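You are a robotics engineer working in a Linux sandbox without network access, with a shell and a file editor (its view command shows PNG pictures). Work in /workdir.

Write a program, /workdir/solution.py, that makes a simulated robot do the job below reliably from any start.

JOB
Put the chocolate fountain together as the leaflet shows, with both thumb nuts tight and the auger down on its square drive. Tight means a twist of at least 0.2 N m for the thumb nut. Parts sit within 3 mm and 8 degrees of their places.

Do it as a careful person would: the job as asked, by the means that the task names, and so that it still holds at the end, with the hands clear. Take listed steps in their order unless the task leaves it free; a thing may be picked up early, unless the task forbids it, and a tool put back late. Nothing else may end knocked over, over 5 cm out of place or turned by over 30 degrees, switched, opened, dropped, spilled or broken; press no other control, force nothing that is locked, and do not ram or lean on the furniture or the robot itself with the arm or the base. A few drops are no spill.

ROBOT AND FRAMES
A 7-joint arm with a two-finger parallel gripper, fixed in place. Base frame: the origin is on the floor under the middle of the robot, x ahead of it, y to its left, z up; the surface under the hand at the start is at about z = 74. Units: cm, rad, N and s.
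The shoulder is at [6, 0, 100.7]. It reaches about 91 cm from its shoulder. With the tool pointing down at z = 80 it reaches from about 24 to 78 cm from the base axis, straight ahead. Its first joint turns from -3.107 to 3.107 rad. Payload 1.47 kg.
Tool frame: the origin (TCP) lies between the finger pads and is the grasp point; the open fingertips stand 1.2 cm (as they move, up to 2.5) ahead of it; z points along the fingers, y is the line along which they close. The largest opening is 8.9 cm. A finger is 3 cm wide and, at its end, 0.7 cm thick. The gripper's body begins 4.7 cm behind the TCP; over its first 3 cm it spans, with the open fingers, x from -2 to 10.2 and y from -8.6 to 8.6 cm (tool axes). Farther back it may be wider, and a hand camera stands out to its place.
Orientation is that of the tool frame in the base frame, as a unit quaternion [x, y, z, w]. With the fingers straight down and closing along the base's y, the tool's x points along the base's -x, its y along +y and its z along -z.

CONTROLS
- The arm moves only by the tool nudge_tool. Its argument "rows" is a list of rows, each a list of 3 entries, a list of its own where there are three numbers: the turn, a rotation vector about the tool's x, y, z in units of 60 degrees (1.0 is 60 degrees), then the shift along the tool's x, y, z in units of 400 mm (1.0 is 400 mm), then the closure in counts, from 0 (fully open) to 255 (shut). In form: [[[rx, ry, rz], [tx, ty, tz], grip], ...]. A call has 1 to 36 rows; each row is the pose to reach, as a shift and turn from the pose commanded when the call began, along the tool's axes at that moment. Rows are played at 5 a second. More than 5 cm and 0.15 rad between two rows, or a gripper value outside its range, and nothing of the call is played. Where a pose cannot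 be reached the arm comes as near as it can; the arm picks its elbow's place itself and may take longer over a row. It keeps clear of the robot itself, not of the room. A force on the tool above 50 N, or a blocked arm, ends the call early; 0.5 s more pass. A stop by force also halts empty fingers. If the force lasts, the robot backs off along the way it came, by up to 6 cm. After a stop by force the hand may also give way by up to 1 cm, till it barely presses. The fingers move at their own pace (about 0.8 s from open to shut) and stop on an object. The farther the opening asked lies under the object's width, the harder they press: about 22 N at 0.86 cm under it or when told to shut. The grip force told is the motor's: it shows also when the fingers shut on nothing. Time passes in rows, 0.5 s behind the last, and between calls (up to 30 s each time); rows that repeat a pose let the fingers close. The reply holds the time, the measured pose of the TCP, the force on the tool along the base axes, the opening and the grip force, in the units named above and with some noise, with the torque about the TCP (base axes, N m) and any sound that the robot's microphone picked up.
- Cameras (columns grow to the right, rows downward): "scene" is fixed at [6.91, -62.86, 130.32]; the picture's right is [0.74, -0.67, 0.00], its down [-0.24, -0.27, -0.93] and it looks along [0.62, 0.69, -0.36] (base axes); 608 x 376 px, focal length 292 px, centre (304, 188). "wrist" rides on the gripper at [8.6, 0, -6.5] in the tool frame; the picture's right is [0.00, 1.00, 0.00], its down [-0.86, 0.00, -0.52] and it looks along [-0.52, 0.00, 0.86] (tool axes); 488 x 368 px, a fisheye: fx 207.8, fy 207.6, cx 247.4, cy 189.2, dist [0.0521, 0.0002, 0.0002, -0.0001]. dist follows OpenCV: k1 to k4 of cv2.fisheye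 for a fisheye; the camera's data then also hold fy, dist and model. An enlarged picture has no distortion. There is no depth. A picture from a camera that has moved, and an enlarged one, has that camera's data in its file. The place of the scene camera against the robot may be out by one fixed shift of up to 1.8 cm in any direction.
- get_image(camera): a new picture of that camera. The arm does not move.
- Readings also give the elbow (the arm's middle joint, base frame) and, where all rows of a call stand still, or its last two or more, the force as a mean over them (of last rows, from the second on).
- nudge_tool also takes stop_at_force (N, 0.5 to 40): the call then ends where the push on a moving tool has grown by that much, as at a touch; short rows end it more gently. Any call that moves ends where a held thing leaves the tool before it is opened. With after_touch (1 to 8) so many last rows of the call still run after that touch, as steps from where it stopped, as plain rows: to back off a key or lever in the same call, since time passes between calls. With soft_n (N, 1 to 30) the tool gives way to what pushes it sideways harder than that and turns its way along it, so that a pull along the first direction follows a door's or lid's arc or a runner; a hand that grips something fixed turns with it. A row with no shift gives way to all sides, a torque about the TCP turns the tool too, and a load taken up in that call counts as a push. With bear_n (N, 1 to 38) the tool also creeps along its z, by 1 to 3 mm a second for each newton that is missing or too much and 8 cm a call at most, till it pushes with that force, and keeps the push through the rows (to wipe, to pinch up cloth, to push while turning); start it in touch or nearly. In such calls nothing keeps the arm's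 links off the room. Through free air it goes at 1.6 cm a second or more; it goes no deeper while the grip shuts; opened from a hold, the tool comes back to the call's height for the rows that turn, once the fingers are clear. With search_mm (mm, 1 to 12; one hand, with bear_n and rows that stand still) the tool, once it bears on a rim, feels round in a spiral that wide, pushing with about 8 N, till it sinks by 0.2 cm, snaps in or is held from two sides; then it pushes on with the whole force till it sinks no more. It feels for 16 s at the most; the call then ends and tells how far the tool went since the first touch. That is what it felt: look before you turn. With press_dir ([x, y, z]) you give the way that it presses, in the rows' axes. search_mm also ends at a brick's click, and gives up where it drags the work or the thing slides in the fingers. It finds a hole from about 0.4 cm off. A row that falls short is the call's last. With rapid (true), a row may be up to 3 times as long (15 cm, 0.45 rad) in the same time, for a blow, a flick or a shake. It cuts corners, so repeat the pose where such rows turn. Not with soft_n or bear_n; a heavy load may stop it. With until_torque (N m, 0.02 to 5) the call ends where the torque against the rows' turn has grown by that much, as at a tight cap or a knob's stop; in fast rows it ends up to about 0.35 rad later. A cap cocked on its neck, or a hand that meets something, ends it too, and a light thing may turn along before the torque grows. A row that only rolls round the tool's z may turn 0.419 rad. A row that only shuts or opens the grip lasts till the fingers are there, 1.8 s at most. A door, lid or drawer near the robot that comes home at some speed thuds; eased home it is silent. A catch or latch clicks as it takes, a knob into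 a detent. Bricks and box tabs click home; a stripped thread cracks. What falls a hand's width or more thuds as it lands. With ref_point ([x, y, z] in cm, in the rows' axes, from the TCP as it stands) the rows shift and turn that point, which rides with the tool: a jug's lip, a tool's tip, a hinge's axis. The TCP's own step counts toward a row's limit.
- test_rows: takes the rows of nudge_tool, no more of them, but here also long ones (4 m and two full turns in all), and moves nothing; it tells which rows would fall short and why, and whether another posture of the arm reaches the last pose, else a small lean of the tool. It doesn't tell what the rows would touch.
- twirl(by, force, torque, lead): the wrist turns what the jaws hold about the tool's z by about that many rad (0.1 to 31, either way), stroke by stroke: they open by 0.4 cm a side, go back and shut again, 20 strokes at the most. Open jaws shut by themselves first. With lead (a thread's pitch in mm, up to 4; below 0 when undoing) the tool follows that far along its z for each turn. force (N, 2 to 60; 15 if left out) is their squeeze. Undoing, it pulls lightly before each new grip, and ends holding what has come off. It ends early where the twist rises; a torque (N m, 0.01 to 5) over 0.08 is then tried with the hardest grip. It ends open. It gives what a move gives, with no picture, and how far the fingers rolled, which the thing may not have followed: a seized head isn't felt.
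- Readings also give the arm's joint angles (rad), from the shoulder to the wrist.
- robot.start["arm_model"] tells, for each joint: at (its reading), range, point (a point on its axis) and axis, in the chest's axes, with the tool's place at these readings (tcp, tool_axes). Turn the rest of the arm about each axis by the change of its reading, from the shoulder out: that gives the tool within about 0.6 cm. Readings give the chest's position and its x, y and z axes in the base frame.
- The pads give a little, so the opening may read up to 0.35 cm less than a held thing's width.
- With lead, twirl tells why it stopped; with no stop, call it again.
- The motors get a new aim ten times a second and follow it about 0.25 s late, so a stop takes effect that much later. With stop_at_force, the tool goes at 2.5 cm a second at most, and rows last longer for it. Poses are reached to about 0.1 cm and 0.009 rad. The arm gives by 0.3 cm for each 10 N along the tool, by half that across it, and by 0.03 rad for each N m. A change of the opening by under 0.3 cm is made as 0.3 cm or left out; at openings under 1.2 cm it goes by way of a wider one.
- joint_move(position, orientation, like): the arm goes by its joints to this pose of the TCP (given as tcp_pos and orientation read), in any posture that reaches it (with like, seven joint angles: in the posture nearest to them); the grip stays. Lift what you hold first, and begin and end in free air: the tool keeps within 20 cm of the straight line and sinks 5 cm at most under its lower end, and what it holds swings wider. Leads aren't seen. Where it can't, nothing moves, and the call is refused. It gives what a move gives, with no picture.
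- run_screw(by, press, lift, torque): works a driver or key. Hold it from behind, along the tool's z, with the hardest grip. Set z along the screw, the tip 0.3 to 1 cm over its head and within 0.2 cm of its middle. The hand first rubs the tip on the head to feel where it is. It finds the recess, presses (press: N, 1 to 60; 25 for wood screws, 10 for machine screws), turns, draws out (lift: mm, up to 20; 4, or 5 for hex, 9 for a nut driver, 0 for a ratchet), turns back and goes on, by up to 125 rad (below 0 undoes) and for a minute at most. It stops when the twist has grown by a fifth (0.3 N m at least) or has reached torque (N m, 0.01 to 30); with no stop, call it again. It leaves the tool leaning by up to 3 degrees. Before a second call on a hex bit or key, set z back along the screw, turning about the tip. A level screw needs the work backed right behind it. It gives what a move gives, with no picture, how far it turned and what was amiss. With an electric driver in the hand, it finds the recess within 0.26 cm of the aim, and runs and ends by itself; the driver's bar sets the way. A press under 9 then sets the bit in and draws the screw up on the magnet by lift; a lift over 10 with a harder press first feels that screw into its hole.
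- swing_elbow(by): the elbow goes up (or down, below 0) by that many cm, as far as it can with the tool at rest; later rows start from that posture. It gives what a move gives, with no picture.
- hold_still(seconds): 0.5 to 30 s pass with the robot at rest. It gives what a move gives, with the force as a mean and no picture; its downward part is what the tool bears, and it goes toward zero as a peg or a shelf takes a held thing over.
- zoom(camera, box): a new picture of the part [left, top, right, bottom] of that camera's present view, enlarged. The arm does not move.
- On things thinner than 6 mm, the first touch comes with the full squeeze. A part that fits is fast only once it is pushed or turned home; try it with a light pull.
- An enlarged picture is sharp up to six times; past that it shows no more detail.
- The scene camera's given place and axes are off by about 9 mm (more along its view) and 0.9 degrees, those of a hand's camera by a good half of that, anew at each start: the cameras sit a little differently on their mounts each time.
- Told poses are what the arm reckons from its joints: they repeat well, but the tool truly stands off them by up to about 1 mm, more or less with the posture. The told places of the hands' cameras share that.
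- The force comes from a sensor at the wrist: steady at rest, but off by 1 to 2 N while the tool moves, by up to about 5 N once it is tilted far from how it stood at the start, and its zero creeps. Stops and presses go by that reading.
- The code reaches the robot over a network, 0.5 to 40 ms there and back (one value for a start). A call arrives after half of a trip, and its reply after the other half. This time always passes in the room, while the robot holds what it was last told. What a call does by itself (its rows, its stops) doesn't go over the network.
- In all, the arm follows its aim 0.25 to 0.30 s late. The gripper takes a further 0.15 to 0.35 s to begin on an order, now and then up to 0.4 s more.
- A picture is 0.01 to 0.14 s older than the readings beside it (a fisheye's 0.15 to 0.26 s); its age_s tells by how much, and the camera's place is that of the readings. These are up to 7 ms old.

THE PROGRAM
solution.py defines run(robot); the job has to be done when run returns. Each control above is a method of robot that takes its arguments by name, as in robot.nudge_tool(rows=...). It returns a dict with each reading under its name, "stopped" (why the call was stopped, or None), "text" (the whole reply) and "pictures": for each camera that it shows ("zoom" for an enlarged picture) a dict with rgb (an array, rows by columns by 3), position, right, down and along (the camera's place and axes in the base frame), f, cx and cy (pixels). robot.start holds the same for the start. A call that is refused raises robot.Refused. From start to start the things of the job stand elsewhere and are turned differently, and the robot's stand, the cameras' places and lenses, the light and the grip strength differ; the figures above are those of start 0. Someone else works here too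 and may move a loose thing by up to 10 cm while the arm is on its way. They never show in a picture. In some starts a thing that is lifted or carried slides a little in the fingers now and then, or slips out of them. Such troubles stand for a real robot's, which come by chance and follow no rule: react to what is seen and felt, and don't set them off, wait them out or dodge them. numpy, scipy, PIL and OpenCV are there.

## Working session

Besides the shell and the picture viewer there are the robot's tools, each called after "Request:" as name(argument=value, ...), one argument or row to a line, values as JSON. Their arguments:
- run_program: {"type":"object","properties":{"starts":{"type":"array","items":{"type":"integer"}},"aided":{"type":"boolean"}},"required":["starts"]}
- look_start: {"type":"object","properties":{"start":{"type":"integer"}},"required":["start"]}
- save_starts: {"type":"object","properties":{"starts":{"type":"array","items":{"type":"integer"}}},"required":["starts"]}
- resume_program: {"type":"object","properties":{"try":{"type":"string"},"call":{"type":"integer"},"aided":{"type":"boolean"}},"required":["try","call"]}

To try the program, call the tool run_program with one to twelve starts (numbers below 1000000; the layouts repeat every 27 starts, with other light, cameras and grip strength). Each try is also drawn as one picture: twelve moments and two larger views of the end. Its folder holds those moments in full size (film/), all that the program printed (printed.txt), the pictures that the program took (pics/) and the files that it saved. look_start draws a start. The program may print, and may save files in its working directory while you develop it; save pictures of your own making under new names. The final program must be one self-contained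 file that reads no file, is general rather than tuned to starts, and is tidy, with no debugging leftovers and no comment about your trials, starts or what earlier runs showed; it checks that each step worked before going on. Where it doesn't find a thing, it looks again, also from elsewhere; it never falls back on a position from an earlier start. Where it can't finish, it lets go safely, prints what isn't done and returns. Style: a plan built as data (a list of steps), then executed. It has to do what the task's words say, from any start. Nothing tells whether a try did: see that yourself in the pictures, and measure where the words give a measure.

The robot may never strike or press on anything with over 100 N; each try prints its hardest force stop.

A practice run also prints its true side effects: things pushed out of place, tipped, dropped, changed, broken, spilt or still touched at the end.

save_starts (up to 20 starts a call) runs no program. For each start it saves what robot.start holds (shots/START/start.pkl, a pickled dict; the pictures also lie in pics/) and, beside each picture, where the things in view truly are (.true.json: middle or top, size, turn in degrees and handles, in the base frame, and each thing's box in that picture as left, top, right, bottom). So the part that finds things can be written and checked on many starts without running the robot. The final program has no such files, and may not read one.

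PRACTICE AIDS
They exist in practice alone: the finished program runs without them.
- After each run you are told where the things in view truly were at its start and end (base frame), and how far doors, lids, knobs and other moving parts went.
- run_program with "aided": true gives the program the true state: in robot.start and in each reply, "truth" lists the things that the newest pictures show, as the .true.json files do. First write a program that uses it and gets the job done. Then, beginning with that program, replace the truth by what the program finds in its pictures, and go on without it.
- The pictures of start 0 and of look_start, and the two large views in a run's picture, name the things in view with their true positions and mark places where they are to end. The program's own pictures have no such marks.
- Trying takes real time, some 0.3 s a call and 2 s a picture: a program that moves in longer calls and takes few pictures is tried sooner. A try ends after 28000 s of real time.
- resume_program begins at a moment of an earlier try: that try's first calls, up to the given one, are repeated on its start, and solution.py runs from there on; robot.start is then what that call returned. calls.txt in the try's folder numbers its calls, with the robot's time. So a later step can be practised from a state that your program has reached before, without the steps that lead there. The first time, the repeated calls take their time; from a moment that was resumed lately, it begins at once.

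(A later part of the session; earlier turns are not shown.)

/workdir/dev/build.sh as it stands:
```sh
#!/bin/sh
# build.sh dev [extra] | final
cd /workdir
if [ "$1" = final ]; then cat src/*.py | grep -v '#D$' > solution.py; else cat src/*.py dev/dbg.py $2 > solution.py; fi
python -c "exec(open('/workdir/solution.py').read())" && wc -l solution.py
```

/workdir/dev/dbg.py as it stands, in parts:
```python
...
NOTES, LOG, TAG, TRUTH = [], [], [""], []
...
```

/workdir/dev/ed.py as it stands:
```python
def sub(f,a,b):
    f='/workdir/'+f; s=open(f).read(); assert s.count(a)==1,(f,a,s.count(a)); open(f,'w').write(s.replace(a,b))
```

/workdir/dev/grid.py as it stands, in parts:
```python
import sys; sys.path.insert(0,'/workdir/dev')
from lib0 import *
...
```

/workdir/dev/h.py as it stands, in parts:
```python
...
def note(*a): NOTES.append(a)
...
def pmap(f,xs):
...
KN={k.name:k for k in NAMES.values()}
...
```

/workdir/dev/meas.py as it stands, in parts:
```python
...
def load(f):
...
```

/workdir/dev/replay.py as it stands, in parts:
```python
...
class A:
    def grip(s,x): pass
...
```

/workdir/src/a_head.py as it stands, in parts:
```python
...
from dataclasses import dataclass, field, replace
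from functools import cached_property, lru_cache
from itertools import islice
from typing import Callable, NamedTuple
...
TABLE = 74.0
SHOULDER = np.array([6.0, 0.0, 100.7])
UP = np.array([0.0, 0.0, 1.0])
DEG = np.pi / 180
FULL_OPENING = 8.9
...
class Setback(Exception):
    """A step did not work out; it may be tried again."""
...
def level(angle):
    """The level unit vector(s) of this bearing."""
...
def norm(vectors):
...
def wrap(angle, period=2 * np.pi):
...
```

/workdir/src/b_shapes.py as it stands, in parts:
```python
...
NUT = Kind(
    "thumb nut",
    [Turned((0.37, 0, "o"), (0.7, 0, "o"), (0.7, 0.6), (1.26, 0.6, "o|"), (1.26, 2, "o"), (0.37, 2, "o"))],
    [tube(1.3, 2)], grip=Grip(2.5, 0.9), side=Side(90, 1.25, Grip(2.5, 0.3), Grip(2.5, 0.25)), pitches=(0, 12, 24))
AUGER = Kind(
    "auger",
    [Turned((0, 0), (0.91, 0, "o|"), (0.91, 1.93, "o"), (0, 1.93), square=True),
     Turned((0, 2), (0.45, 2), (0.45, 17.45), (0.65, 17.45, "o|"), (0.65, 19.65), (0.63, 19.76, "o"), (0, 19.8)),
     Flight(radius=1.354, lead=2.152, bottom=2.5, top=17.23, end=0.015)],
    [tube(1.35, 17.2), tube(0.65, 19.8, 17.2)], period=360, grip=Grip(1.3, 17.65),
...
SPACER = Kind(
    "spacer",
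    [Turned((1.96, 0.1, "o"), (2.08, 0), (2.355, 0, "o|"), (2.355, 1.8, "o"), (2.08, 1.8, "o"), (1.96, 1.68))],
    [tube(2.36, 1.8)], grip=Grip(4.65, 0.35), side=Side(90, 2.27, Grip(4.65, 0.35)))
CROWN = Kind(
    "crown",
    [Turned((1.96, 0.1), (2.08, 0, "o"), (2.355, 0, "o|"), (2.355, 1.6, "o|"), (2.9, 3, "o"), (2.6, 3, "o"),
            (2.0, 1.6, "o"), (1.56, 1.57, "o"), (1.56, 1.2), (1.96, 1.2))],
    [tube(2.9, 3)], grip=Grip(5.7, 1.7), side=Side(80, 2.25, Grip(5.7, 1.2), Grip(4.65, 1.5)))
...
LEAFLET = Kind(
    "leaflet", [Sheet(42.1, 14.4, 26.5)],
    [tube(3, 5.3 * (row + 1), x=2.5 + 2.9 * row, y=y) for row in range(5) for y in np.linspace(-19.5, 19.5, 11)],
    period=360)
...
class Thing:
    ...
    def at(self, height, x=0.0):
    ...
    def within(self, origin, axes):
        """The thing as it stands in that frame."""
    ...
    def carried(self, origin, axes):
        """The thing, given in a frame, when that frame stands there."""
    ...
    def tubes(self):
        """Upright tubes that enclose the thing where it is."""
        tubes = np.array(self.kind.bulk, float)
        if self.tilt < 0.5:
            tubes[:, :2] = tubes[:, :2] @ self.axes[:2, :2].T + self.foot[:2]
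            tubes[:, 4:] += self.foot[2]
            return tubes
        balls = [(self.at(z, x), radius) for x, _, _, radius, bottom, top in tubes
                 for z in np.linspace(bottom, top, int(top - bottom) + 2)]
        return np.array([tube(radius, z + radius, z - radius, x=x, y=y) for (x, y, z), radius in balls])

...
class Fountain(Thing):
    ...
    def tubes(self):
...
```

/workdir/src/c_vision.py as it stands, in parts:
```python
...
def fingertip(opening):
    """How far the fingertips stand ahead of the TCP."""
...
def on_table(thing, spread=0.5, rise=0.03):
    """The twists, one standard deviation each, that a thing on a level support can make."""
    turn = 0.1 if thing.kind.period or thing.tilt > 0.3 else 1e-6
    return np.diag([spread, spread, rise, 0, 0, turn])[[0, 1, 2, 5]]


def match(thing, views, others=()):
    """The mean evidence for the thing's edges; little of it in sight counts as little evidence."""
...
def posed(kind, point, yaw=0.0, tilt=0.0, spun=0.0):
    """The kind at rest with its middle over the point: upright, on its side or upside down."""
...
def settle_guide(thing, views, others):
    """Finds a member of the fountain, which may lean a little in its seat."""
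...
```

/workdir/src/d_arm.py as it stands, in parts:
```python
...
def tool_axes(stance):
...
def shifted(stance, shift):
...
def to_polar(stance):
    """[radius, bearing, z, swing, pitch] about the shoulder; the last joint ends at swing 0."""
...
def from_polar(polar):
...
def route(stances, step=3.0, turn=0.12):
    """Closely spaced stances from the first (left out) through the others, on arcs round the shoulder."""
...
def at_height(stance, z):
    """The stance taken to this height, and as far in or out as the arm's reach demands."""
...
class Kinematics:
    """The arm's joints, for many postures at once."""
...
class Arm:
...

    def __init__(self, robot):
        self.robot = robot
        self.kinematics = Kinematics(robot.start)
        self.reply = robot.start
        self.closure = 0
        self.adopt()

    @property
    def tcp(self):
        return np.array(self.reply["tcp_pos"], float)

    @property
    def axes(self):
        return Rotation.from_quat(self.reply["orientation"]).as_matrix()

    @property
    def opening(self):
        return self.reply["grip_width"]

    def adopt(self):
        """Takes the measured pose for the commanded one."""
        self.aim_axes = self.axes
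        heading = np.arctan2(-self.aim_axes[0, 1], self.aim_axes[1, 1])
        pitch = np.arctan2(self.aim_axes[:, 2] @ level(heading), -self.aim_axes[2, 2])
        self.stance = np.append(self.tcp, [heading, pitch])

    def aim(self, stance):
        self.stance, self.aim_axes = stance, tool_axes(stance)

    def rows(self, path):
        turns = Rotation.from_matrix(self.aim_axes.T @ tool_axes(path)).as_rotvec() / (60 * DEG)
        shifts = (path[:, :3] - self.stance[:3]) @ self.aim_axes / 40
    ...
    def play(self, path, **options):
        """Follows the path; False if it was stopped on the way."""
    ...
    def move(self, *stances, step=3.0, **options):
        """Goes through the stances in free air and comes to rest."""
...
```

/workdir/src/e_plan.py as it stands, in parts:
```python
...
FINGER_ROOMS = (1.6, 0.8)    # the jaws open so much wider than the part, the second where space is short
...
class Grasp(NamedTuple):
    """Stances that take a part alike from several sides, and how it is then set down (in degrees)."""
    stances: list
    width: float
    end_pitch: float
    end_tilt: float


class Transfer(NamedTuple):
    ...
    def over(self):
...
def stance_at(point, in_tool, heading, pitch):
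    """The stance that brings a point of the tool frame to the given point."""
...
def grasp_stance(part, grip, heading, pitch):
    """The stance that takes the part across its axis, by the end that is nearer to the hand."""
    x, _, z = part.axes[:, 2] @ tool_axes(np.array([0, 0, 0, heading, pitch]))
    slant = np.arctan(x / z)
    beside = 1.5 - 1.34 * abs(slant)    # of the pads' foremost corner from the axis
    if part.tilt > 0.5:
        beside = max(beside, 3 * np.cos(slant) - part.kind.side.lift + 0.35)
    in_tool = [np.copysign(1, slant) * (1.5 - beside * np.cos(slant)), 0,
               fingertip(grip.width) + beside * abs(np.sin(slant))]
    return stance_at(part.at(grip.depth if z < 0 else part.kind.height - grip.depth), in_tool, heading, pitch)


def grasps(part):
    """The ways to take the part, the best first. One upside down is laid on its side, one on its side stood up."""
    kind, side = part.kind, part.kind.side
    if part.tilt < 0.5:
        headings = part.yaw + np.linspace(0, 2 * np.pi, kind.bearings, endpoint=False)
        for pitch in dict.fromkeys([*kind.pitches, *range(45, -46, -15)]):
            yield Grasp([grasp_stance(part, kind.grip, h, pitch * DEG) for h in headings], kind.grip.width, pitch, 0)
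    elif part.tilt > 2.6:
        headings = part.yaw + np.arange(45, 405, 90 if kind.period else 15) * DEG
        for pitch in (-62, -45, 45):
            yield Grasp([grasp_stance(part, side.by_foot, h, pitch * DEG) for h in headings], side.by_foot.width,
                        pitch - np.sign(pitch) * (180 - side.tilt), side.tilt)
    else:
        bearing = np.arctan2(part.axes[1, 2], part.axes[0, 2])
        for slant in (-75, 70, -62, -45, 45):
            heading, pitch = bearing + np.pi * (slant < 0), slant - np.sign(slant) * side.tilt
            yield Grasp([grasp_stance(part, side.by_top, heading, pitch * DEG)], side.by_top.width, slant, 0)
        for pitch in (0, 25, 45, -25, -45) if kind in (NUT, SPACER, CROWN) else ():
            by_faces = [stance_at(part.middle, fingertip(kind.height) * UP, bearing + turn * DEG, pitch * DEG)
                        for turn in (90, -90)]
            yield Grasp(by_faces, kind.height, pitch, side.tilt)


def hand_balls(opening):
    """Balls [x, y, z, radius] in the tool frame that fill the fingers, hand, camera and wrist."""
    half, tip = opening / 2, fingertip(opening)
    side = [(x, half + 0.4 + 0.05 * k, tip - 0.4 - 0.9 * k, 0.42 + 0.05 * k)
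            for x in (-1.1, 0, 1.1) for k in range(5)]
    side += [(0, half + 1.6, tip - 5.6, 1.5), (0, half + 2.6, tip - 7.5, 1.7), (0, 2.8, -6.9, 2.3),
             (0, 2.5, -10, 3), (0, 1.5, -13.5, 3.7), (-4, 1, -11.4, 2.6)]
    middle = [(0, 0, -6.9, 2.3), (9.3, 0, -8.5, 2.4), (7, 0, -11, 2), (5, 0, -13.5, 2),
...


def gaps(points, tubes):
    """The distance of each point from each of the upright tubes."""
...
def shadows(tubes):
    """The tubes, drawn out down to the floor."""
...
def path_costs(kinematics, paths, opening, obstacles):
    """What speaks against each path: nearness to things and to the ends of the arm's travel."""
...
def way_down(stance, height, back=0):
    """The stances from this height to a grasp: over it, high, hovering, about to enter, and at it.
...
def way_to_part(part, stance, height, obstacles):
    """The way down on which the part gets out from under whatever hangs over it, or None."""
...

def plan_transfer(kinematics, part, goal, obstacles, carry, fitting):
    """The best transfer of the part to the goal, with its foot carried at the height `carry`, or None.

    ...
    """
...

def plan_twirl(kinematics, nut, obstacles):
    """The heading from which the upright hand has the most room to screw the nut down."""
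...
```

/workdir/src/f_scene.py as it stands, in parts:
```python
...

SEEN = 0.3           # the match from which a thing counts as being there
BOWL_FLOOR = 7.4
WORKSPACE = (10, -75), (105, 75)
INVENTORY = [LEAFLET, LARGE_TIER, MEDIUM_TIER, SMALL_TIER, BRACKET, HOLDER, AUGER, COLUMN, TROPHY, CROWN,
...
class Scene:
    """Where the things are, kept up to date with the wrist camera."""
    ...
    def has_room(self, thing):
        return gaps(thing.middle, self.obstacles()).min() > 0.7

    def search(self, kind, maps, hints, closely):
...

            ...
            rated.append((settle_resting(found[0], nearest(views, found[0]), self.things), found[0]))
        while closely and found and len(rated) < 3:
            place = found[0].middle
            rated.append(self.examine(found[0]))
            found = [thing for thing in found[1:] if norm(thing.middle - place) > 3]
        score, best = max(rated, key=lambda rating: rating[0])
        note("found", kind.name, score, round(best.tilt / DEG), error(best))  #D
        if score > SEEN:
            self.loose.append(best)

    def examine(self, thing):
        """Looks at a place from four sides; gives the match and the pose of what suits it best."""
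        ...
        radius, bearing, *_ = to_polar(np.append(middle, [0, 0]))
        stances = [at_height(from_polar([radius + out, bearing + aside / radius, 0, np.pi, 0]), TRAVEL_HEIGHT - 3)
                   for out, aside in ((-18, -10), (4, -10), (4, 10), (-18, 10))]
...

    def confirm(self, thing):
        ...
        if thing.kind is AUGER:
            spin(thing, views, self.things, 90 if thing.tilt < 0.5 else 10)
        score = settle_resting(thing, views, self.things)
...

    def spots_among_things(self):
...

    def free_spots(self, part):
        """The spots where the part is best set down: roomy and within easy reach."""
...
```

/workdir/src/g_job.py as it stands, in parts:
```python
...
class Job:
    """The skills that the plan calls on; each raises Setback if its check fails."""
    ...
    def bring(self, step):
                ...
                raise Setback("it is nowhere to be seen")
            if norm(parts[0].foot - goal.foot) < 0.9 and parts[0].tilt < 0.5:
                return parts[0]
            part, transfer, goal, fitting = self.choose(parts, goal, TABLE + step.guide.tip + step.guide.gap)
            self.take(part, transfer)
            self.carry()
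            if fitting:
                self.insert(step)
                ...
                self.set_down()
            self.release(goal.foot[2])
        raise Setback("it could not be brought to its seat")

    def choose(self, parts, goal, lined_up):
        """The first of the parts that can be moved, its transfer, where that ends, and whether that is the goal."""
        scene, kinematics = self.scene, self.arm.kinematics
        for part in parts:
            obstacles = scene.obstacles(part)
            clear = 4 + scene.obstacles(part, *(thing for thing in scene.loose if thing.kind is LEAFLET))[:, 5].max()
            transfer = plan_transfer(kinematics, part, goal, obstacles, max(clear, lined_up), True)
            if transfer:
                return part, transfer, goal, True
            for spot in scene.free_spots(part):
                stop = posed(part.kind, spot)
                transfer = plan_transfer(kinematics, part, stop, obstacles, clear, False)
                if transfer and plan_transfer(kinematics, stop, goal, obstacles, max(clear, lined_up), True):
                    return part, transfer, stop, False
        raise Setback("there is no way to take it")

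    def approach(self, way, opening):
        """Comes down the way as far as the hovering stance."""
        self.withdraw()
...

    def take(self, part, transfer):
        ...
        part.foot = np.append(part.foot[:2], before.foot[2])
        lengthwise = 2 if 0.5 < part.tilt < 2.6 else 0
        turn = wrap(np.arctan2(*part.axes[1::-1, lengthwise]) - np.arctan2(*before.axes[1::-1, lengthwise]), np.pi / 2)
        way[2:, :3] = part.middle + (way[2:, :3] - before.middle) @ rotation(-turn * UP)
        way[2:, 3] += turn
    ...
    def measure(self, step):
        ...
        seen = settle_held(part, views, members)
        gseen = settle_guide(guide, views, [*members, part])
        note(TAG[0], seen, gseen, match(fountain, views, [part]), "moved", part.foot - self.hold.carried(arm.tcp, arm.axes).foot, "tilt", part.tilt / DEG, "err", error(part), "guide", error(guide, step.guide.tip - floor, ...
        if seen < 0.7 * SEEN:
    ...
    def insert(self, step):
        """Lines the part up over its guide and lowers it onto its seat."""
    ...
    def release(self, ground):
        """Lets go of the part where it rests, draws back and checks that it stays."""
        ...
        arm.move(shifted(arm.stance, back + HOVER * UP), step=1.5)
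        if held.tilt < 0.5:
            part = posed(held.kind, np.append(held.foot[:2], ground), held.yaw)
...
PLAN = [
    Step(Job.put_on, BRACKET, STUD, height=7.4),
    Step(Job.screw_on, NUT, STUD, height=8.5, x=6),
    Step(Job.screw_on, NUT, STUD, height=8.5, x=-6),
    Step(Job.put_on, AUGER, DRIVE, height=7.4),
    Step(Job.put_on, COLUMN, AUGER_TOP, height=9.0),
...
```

View /workdir/runs/017_start7/film.png

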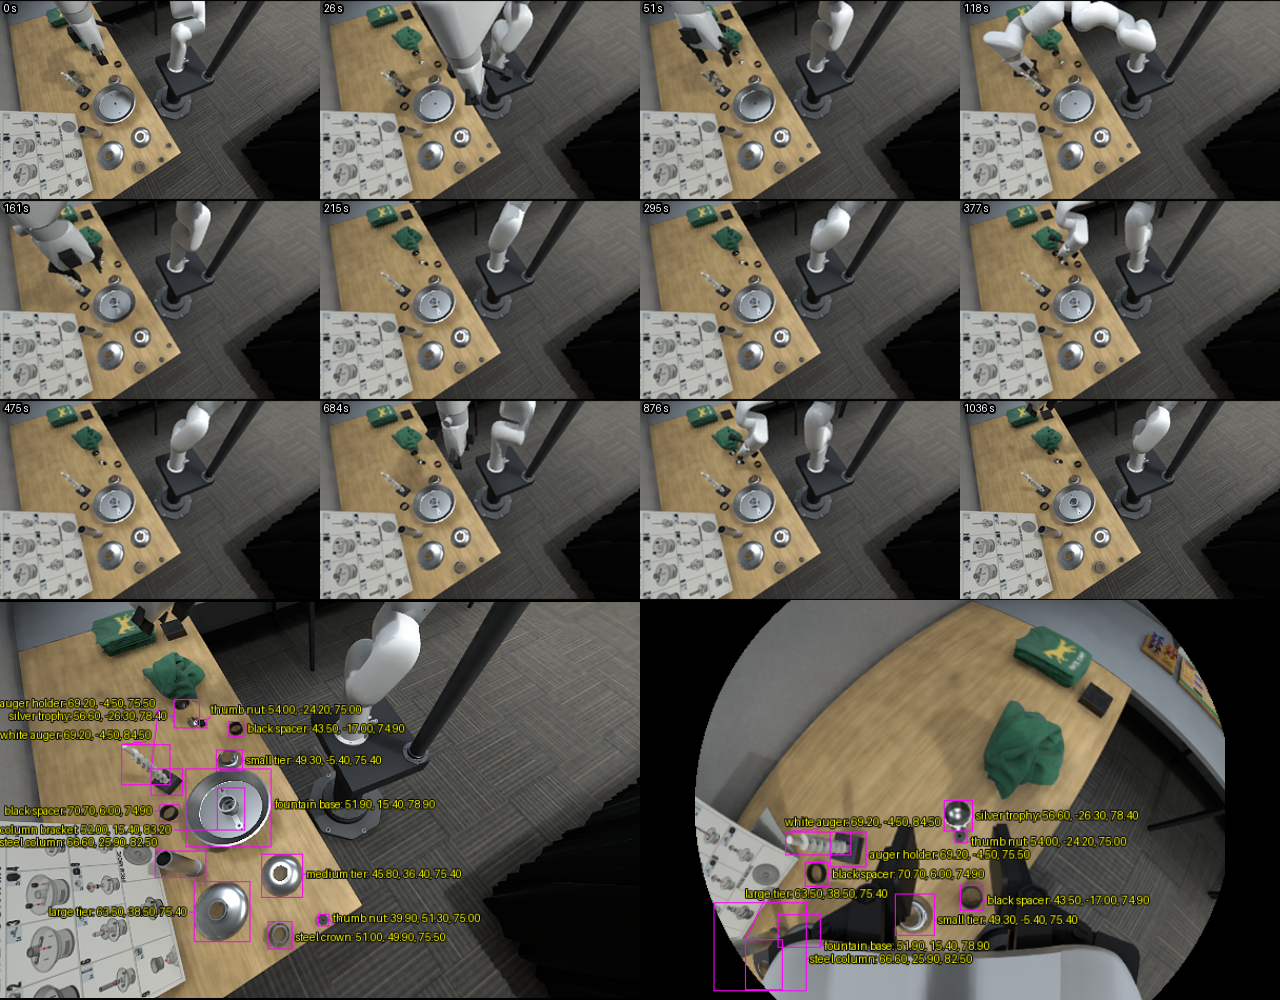

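```bash
cd /workdir/dev; cat > /tmp/e.py <<'EOF'
import sys; sys.path.insert(0,'/workdir/dev')
from ed import sub
B,V,D,E,F,G=['src/'+x+'.py' for x in 'b_shapes c_vision d_arm e_plan f_scene g_job'.split()]
sub(B,'''    @property
    def yaw(self):
        return np.arctan2(-self.axes[0, 1], self.axes[1, 1])

    @property
    def tilt(self):
        return np.arccos(min(1.0, max(-1.0, self.axes[2, 2])))
''','''    @property
    def upright(self):
        return self.axes[2, 2] > 0.85

    @property
    def lying(self):
        return abs(self.axes[2, 2]) <= 0.85

    @property
    def yaw(self):
        """Its turn about the vertical; if it lies, the bearing of its top."""
        if self.lying:
            return np.arctan2(self.axes[1, 2], self.axes[0, 2])
        return np.arctan2(-self.axes[0, 1], self.axes[1, 1])

    tilt = property(lambda self: np.arccos(min(1.0, max(-1.0, self.axes[2, 2]))))  #D
''')
sub(B,'''  #D

    @property
    def middle''','''  #D
    @property
    def middle''')
sub(B,'''        if self.tilt < 0.5:
            tubes''','''        if self.upright:
            tubes''')
sub(V,'thing.kind.period or thing.tilt > 0.3','thing.kind.period or thing.lying')
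sub(F,'90 if thing.tilt < 0.5 else 10','90 if thing.upright else 10')
sub(E,'    if part.tilt > 0.5:\n        beside','    if part.lying:\n        beside')
sub(E,'''    """Stances that take a part alike from several sides, and how it is then set down (in degrees)."""
    stances: list
    width: float
    end_pitch: float
    end_tilt: float
''','''    """Stances that take a part alike from several sides, and the pitch in degrees that then sets it down."""
    stances: list
    width: float
    end_pitch: float
''')
t=open('/workdir/'+E).read()
a,b=t.index('def grasps(part):'),t.index('def hand_balls')
t=t[:a]+'''def grasps_to_stand(part):
    """The ways to take the part, the best first, by which it can be set down upright."""
    kind, side = part.kind, part.kind.side
    if part.upright:
        headings = part.yaw + np.linspace(0, 2 * np.pi, kind.bearings, endpoint=False)
        for pitch in dict.fromkeys([*kind.pitches, *range(45, -46, -15)]):
            yield Grasp([grasp_stance(part, kind.grip, h, pitch * DEG) for h in headings], kind.grip.width, pitch)
    elif part.lying:
        for slant in (-75, 70, -62, -45, 45):
            heading, pitch = part.yaw + np.pi * (slant < 0), slant - np.sign(slant) * side.tilt
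            yield Grasp([grasp_stance(part, side.by_top, heading, pitch * DEG)], side.by_top.width, slant)


def grasps_to_lay(part):
    """The ways to take a fallen part by which it can be set down on its side."""
    kind, side = part.kind, part.kind.side
    if part.lying:
        girth = 2 * max(radius for *_, radius, bottom, top in kind.bulk if bottom < kind.height / 2 < top)
        spans = [(girth, 0), (kind.height, 90)] if kind in (NUT, SPACER, CROWN) else [(girth, 0)]
        for pitch, (width, turn), along in product((0, 25, -25, 45, -45), spans, (0, 3, -3) if kind.height > 9 else [0]):
            yield Grasp([stance_at(part.middle + along * level(h), (fingertip(width) - 0.6) * UP, h, pitch * DEG)
                         for h in part.yaw + np.array([turn, turn + 180]) * DEG], width, pitch)
    else:
        headings = part.yaw + np.arange(45, 405, 90 if kind.period else 15) * DEG
        for pitch in (-62, -45, 45):
            yield Grasp([grasp_stance(part, side.by_foot, h, pitch * DEG) for h in headings], side.by_foot.width,
                        pitch - np.sign(pitch) * (180 - side.tilt))


'''+t[b:]
a,b=t.index('def plan_transfer('),t.index('def plan_twirl')
t=t[:a]+'''def plan_transfer(kinematics, obstacles, part, goal, carry, fitting=False):
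    """The best transfer of the part to the goal, with its foot carried at the height `carry`, or None.

    Unless it is `fitting`, a part that arrives upright may do so in any turn.
    """
    kind, headings = part.kind, np.arange(0, 360, 10) * DEG
    keys = kind.keys if fitting else int(goal.lying)
    for finger_room in FINGER_ROOMS:
        options = []
        for rank, grasp in enumerate(grasps_to_lay(part) if goal.lying else grasps_to_stand(part)):
            if fitting and grasp.end_pitch not in kind.pitches:
                continue
            holds = [part.within(stance[:3], tool_axes(stance)) for stance in grasp.stances]
            places = [stance_at(goal.middle, holds[0].middle, h, grasp.end_pitch * DEG) for h in headings]
            height, opening = carry + places[0][2] - goal.foot[2], grasp.width + finger_room
            ways = [way_to_part(part, stance, height, obstacles) for stance in grasp.stances]
            picks = [(way, hold) for way, hold in zip(ways, holds) if way is not None]
            pick_costs = path_costs(kinematics, [route(way, 4) for way, _ in picks], opening, obstacles) if picks else []
            if not np.isfinite(pick_costs).any():
                continue
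            paths = [route([place, shifted(place, (height - place[2]) * UP), place], 9) for place in places]
            place_costs = path_costs(kinematics, paths, opening, obstacles)
            for (way, hold), pick_cost in zip(picks, pick_costs):
                totals = pick_cost + place_costs + 1.5 * rank
                if keys:
                    yaws = hold.carried(np.zeros(3), tool_axes(places[0])).yaw + headings
                    totals[abs(wrap(yaws - goal.yaw, 2 * np.pi / keys)) > 5.01 * DEG] = np.inf
                options += [(total + 0.3 * abs(to_polar(way[-1])[3] - to_polar(place)[3]),
                             Transfer(way, grasp.width, opening, place))
                            for total, place in zip(totals, places) if np.isfinite(total)]
        for _, transfer in sorted(options, key=lambda option: option[0])[:60]:
            across = route([transfer.way[0], at_height(transfer.over, transfer.over[2])], 6, 0.3)
            if np.isfinite(path_costs(kinematics, [across], transfer.opening, obstacles)[0]):
                note("PLAN", kind.name, fitting, goal.lying, round(_, 1), finger_room, (to_polar(transfer.way[-1]) / [1, DEG, 1, DEG, DEG]).round(), (to_polar(transfer.place) / [1, DEG, 1, DEG, DEG]).round(), norm(transfer.way[3, :2] - transfer.way[4, :2]).round())  #D
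                return transfer
    return None


'''+t[b:]
open('/workdir/'+E,'w').write(t)
sub('src/a_head.py','from itertools import islice','from itertools import islice, product')
sub('src/a_head.py','cached_property, lru_cache','cached_property, lru_cache, partial')
t=open('/workdir/'+G).read()
a,b=t.index('    def choose('),t.index('    def approach(')
t=t[:a]+'''    def choose(self, parts, goal, lined_up):
        """The first of the parts that can be moved, its transfer, and where that ends: at the goal or a stopover."""
        scene = self.scene
        for part in parts:
            plan = partial(plan_transfer, self.arm.kinematics, scene.obstacles(part))
            clear = 4 + scene.obstacles(part, *(thing for thing in scene.loose if thing.kind is LEAFLET))[:, 5].max()
            plan_fitting = partial(plan, goal=goal, carry=max(clear, lined_up), fitting=True)
            transfer = plan_fitting(part)
            if transfer:
                return part, transfer, goal
            for stop in scene.stopovers(part):
                transfer = plan(part, stop, clear)
                stood = posed(part.kind, np.append(stop.middle[:2], TABLE))
                if transfer and (plan_fitting(stop) or stop.lying and plan(stop, stood, clear)):
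                    return part, transfer, stop
        raise Setback("there is no way to take it")

'''+t[b:]
open('/workdir/'+G,'w').write(t)
sub(G,'parts[0].tilt < 0.5','parts[0].upright')
sub(G,'''part, transfer, goal, fitting = self.choose''','''part, transfer, end = self.choose''')
sub(G,'''            if fitting:''','''            if end is goal:''')
sub(G,'self.release(goal.foot[2])','self.release(end.foot[2])')
sub(G,'if held.tilt < 0.5:','if held.upright:')
sub(G,'''        lengthwise = 2 if 0.5 < part.tilt < 2.6 else 0
        turn = wrap(np.arctan2(*part.axes[1::-1, lengthwise]) - np.arctan2(*before.axes[1::-1, lengthwise]), np.pi / 2)
''','''        turn = wrap(part.yaw - before.yaw, np.pi / 2)
''')
sub(G,'''        gseen = settle_guide(guide, views, [*members, part])
        note(TAG[0], seen, gseen,''','''        settle_guide(guide, views, [*members, part])
        note(TAG[0], seen, match(guide, views, [*members, part]),''')
t=open('/workdir/'+F).read()
a=t.index('    def free_spots(')
t=t[:a]+'''    def stopovers(self, part):
        """Poses, with room round them and within easy reach, in which the part may be set down for a new grip."""
        kind, obstacles = part.kind, shadows(self.obstacles(part))
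        ways = [[(0, 0)]] + ([] if part.upright else [[(yaw, kind.side.tilt) for yaw in range(0, 360, 45)]])
        for turns in ways:
            rated = []
            for spot, (yaw, tilt) in product(self.spots, turns):
                stop = posed(kind, spot, yaw * DEG, tilt * DEG)
                room = gaps(np.linspace(stop.foot, stop.at(kind.height), 9), obstacles).min() - kind.radius
                if room > 1:
                    rated.append((0.2 * abs(norm((spot - SHOULDER)[:2]) - 47) - min(room, 9), stop))
            yield from (stop for _, stop in sorted(rated, key=lambda rating: rating[0])[:6 + 3 * len(turns)])


'''
open('/workdir/'+F,'w').write(t)
sub(F,'''        return gaps(thing.middle, self.obstacles()).min() > 0.7
''','''        """Whether the thing would be within reach and clear of what has been found."""
        return 20 < norm((thing.middle - SHOULDER)[:2]) < 95 and gaps(thing.middle, self.obstacles()).min() > 0.7
''')
sub(F,'''            rated.append(self.examine(found[0]))
            found = [thing for thing in found[1:] if norm(thing.middle - place) > 3]
''','''            rated.append(self.examine(found[0]))
            if rated[-1][0] > SURE:
                break
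            found = [thing for thing in found[1:] if norm(thing.middle - place) > 3]
''')
sub(F,'len(rated) < 3','len(rated) < 4')
sub(F,'''        if score > SEEN:
            self.loose.append(best)''','''        if score > ((SEEN + SURE) / 2 if closely else SEEN):
            self.loose.append(best)''')
sub(F,'''being there
''','''being there
SURE = 0.5           # and from which the search for a lost one ends
''')
sub(F,'from_polar([radius + out, bearing + aside / radius, 0, np.pi, 0])','from_polar([max(radius, 38) + out, bearing + aside / radius, 0, np.pi, 0])')
EOF
python /tmp/e.py; grep -n "\.tilt" ../src/*.py | grep -v '#D$' | grep -v side.tilt; python - <<'EOF'
from h import *
for r in ['017_start%d'%i for i in (0,1,2,4,5,7,13,15)]:
    e=pickle.load(open(f'/workdir/runs/{r}/log00.pkl','rb'))[21]
    print(r,[(n,Thing(KN[n],f,a).middle.round().tolist(),norm((Thing(KN[n],f,a).middle-SHOULDER)[:2]).round()) for n,f,a in e['known'] if n=='leaflet'])
EOF
```

```text
017_start0 [('leaflet', [80.0, 19.0, 87.0], np.float64(77.0))]
017_start1 [('leaflet', [83.0, 15.0, 87.0], np.float64(79.0))]
017_start2 [('leaflet', [83.0, 18.0, 87.0], np.float64(79.0))]
017_start4 [('leaflet', [86.0, 5.0, 88.0], np.float64(80.0))]
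017_start5 [('leaflet', [82.0, 13.0, 87.0], np.float64(77.0))]
017_start7 [('leaflet', [76.0, 29.0, 87.0], np.float64(76.0))]
017_start13 [('leaflet', [76.0, 6.0, 88.0], np.float64(70.0))]
017_start15 [('leaflet', [80.0, 32.0, 87.0], np.float64(80.0))]
```

```bash
cd /workdir/dev; cat > /tmp/e.py <<'EOF'
import sys; sys.path.insert(0,'/workdir/dev')
from ed import sub
B,V,D,E,F,G=['src/'+x+'.py' for x in 'b_shapes c_vision d_arm e_plan f_scene g_job'.split()]
sub(F,'''        """Whether the thing would be within reach and clear of what has been found."""
        return 20 < norm((thing.middle - SHOULDER)[:2]) < 95 and gaps(thing.middle, self.obstacles()).min() > 0.7
''','''        """Whether the thing would be clear of the robot and of what has been found."""
        return norm((thing.middle - SHOULDER)[:2]) > 20 and gaps(thing.middle, self.obstacles()).min() > 0.7
''')
EOF
python /tmp/e.py; cat > mc.py <<'EOF'
from h import *
import h
R17=['017_start%d'%i for i in (0,1,2,4,5,7,13,15)]+['012_start%d'%i for i in (3,10,12)]
def scene(r,n):
    e=pickle.load(open(f'/workdir/runs/{r}/log00.pkl','rb'))[21]
    S=Scene(None,None); S.fountain.foot,S.fountain.axes=e['known'][0][1:]
    S.loose=[Thing(KN[k],f,a) for k,f,a in e['known'][1:]]; S.spots=S.spots_among_things()
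    for s in PLAN[:n+1]:
        p=next(t for t in S.loose if t.kind is s.kind); S.loose.remove(p)
    S.fountain.fitted=[posed(s.kind,np.array([s.x,0,s.height])) for s in PLAN[:n]]
    return S,p
KIN=Kinematics(pickle.load(open(glob.glob('/workdir/shots/*/start.pkl')[0],'rb')))
def one(a):
    n,i,where=a; rs=np.random.RandomState(i+100*n); S,p0=scene(R17[i%len(R17)],n); s=PLAN[n]; k=s.kind; F=S.fountain
    for _ in range(3000):
        tilt=rs.choice([0,k.side.tilt,k.side.tilt,180 if k.side.by_foot else k.side.tilt]) if k.side else 0
        if k is AUGER: tilt=90
        if where=='table':
            u=rs.rand(); c=np.append((p0.foot*u+F.foot*(1-u))[:2]+rs.randn(2)*8,TABLE)
            if c[0]<F.foot[0]-19: continue
        else: c=F.at(7.4)+np.append(rs.uniform(-8,8,2),0)
        p=posed(k,c,rs.uniform(0,6.3),tilt*DEG,90*DEG*(60<tilt<120)); t=p.tubes(); o=S.obstacles()
        if where=='bowl':
            o=o[(o[:,5]>TABLE+7.6)]
            if norm((c-F.foot)[:2])>8.6-k.radius*.8: continue
        if (gaps(np.c_[t[:,:2],(t[:,4]+t[:,5])/2],o)>t[:,3:4]*.95).all(): break
    else: return None
    S.loose.append(p); J=Job.__new__(Job); J.scene=S; J.arm=type('A',(),{'kinematics':KIN}); t0=time.time(); hops=''
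    goal=Thing(k,F.at(s.height,s.x),F.axes)
    try:
        _,tr,end=J.choose([p],goal,TABLE+s.guide.tip+s.guide.gap); hops='g' if end is goal else 'l' if end.lying else 'u'
    except Setback: hops='X'
    return k.name,int(tilt),hops,time.time()-t0,i,round(float(norm((p.middle-F.foot)[:2]))),round(float(norm((p.middle-SHOULDER)[:2])))
if __name__=='__main__':
    for n in eval(sys.argv[2]):
        O=[o for o in pmap(one,[(n,i,sys.argv[1]) for i in range(int(sys.argv[3]))]) if o]
        if O: print(n,O[0][0],dict(sorted(Counter(f'{o[1]}{o[2]}' for o in O).items())),'tmax %.0f'%max(o[3] for o in O),[(o[1],)+o[4:] for o in O if o[2]=='X'],flush=True)
EOF
timeout 560 python mc.py table "(0,1,3,4,5,6,10)" 22
```

```text
0 bracket {'0g': 4, '180X': 4, '180l': 2, '90X': 6, '90l': 4, '90u': 2} tmax 3 [(180, 0, 18, 32), (90, 1, 21, 70), (90, 2, 29, 86), (180, 8, 19, 44), (90, 9, 13, 33), (180, 11, 15, 51), (90, 12, 23, 52), (180, 13, 27, 83), (90, 19, 34, 81), (90, 20, 29, 64)]
1 thumb nut {'0g': 7, '180l': 6, '90l': 4, '90u': 5} tmax 5 []
3 auger {'90X': 9, '90l': 10, '90u': 3} tmax 14 [(90, 1, 12, 63), (90, 3, 12, 47), (90, 8, 26, 76), (90, 9, 10, 49), (90, 10, 13, 40), (90, 13, 13, 60), (90, 17, 26, 65), (90, 20, 11, 34), (90, 21, 11, 47)]
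4 column {'0g': 12, '92X': 4, '92l': 2, '92u': 4} tmax 21 [(92, 2, 12, 54), (92, 6, 11, 49), (92, 12, 12, 52), (92, 13, 13, 67)]
5 large tier {'0g': 22} tmax 1 []
6 spacer {'0g': 3, '90X': 1, '90g': 6, '90l': 12} tmax 11 [(90, 19, 17, 74)]
10 crown {'0g': 5, '180l': 3, '80X': 1, '80g': 7, '80l': 5, '80u': 1} tmax 9 [(80, 2, 12, 71)]
```

```bash
cd /workdir/dev; cat > mc2.py <<'EOF'
from mc import *
S,p0=scene(R17[0],6); S.loose=[t for t in S.loose if t.kind is LEAFLET]
for k in (SPACER,NUT,CROWN):
  for r in (35,50,65):
    out=[]
    for yaw in range(0,360,30):
        p=posed(k,np.array([6,-r,74.]),(yaw-90)*DEG,k.side.tilt*DEG); s=''
        for g in grasps_to_stand(p):
            c=path_costs(KIN,[route(way_down(g.stances[0],105),4)],g.width+1.6,S.obstacles())[0]
            s+='.' if np.isinf(c) else 'o'
        out.append(s)
    print(k.name,r,*out)
  for g in grasps_to_stand(p):
    hold=p.within(g.stances[0][:3],tool_axes(g.stances[0])); goal=posed(k,np.array([6,-47,74.]))
    pl=[stance_at(goal.middle,hold.middle,hh*DEG,g.end_pitch*DEG) for hh in range(0,360,20)]
    c=path_costs(KIN,[route([x,shifted(x,28*UP),x],9) for x in pl],g.width+1.6,S.obstacles())
    print('   place',g.end_pitch,''.join('.' if np.isinf(x) else 'o' for x in c),hold.middle,g.stances[0][2])
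EOF
python mc2.py
```

```text
spacer 35 o.oo. ooooo ooooo ooooo ooooo ooo.. .o... ooo.. ooooo ooooo ooooo ooooo
spacer 50 o.o.. ooooo ooooo ooooo ooooo ooooo .o..o ooooo ooooo ooooo ooooo ooooo
spacer 65 ..... ..... oo... ooooo ooooo ooooo .o..o ooooo ooooo ooooo oo... .....
   place -75 .................. [-1.034  0.     1.922] 77.85851984273533
   place 70 .................. [1.03  0.    1.993] 77.79006970484832
   place -62 oooo.ooooooo....oo [-0.991  0.     2.095] 77.65493931096626
   place -45 ooooooooooooo..ooo [-0.795 -0.     2.237] 77.28996838493813
   place 45 oooo..ooooooo..ooo [0.795 0.    2.237] 77.28996838493813
thumb nut 35 o.oo. ooooo ooooo ooooo ooooo ooo.. .o... ooo.. ooooo ooooo ooooo ooooo
thumb nut 50 o.o.. ooooo ooooo ooooo ooooo ooooo .o..o ooooo ooooo ooooo ooooo ooooo
thumb nut 65 ..... ..... oo... ooooo ooooo ooooo .o..o ooooo ooooo ooooo oo... .....
   place -75 .................. [-0.856  0.     2.188] 77.14165055551808
   place 70 .................. [0.799 0.    2.367] 77.20117859570567
   place -62 oooo.ooooooo....oo [-0.643  0.     2.608] 77.25116243229544
   place -45 oooooooooooo....oo [-0.141 -0.     2.857] 77.17008717892467
   place 45 ooo....oooooo..ooo [0.141 0.    2.857] 77.17008717892467
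crown 35 o.oo. ooooo ooooo ooooo ooooo ooooo .o... ooooo ooooo ooooo ooooo ooooo
crown 50 o.oo. ooooo ooooo ooooo ooooo ooooo .o..o ooooo ooooo ooooo ooooo ooooo
crown 65 o.... oo... ooo.. ooooo ooooo ooooo .o..o ooooo ooooo ooooo ooo.. oo...
   place -75 .................. [-1.276  0.     1.816] 78.20821917133495
   place 70 .................. [ 1.265 -0.     1.907] 78.16928538699896
   place -62 oooo.ooooooo....oo [-1.212  0.     2.042] 78.07829812813638
   place -45 ooooooooooooo..ooo [-0.971  0.     2.243] 77.79087289830389
   place 45 oooo..ooooooo..ooo [ 0.971 -0.     2.243] 77.79087289830389
```

```bash
cd /workdir/dev; cat > drops.py <<'EOF'
# practice only: lets parts fall on purpose, to exercise the recovery
DROPPED = set()
_carry = Job.carry
def carry(job):
    arm, kind, n = job.arm, job.hold.kind, len(job.scene.fountain.fitted)
    rs = np.random.RandomState(int(arm.robot.start['tcp_pos'][0] * 1000) + n)
    if n in DROPPED or rs.rand() > .45: return _carry(job)
    DROPPED.add(n)
    way, over = job.transfer.way, job.transfer.over
    arm.move(way[-2], step=.75)
    path = route([arm.stance, *way[-3::-1], at_height(over, over[2]), over], 3)
    i = int(len(path) * rs.uniform(.3, 1)); j = max(1, i - 6)
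    arm.play(path[:j])
    part = np.vstack([path[j:i + 2], path[[min(i + 1, len(path) - 1)] * 4]]); rows = arm.rows(part)
    for r in rows[max(0, i - j - 3):]: r[2] = arm.closure = int(255 * (1 - (job.transfer.width + .8) / FULL_OPENING))
    arm.reply = arm.robot.nudge_tool(rows=rows); arm.adopt()
    note("DROP", kind.name, job.hold.carried(path[i - 1, :3], tool_axes(path[i - 1])).foot - job.scene.fountain.foot)
    job.exit = []; job.transfer = None
    raise Setback("practice drop")
Job.carry = carry
EOF
cd ..; grep -n "hook" src/*.py; sed -i '/hook(self)  #D/d' src/g_job.py; dev/build.sh dev dev/drops.py
```

```text
src/g_job.py:150:                hook(self)  #D
1642 solution.py
```

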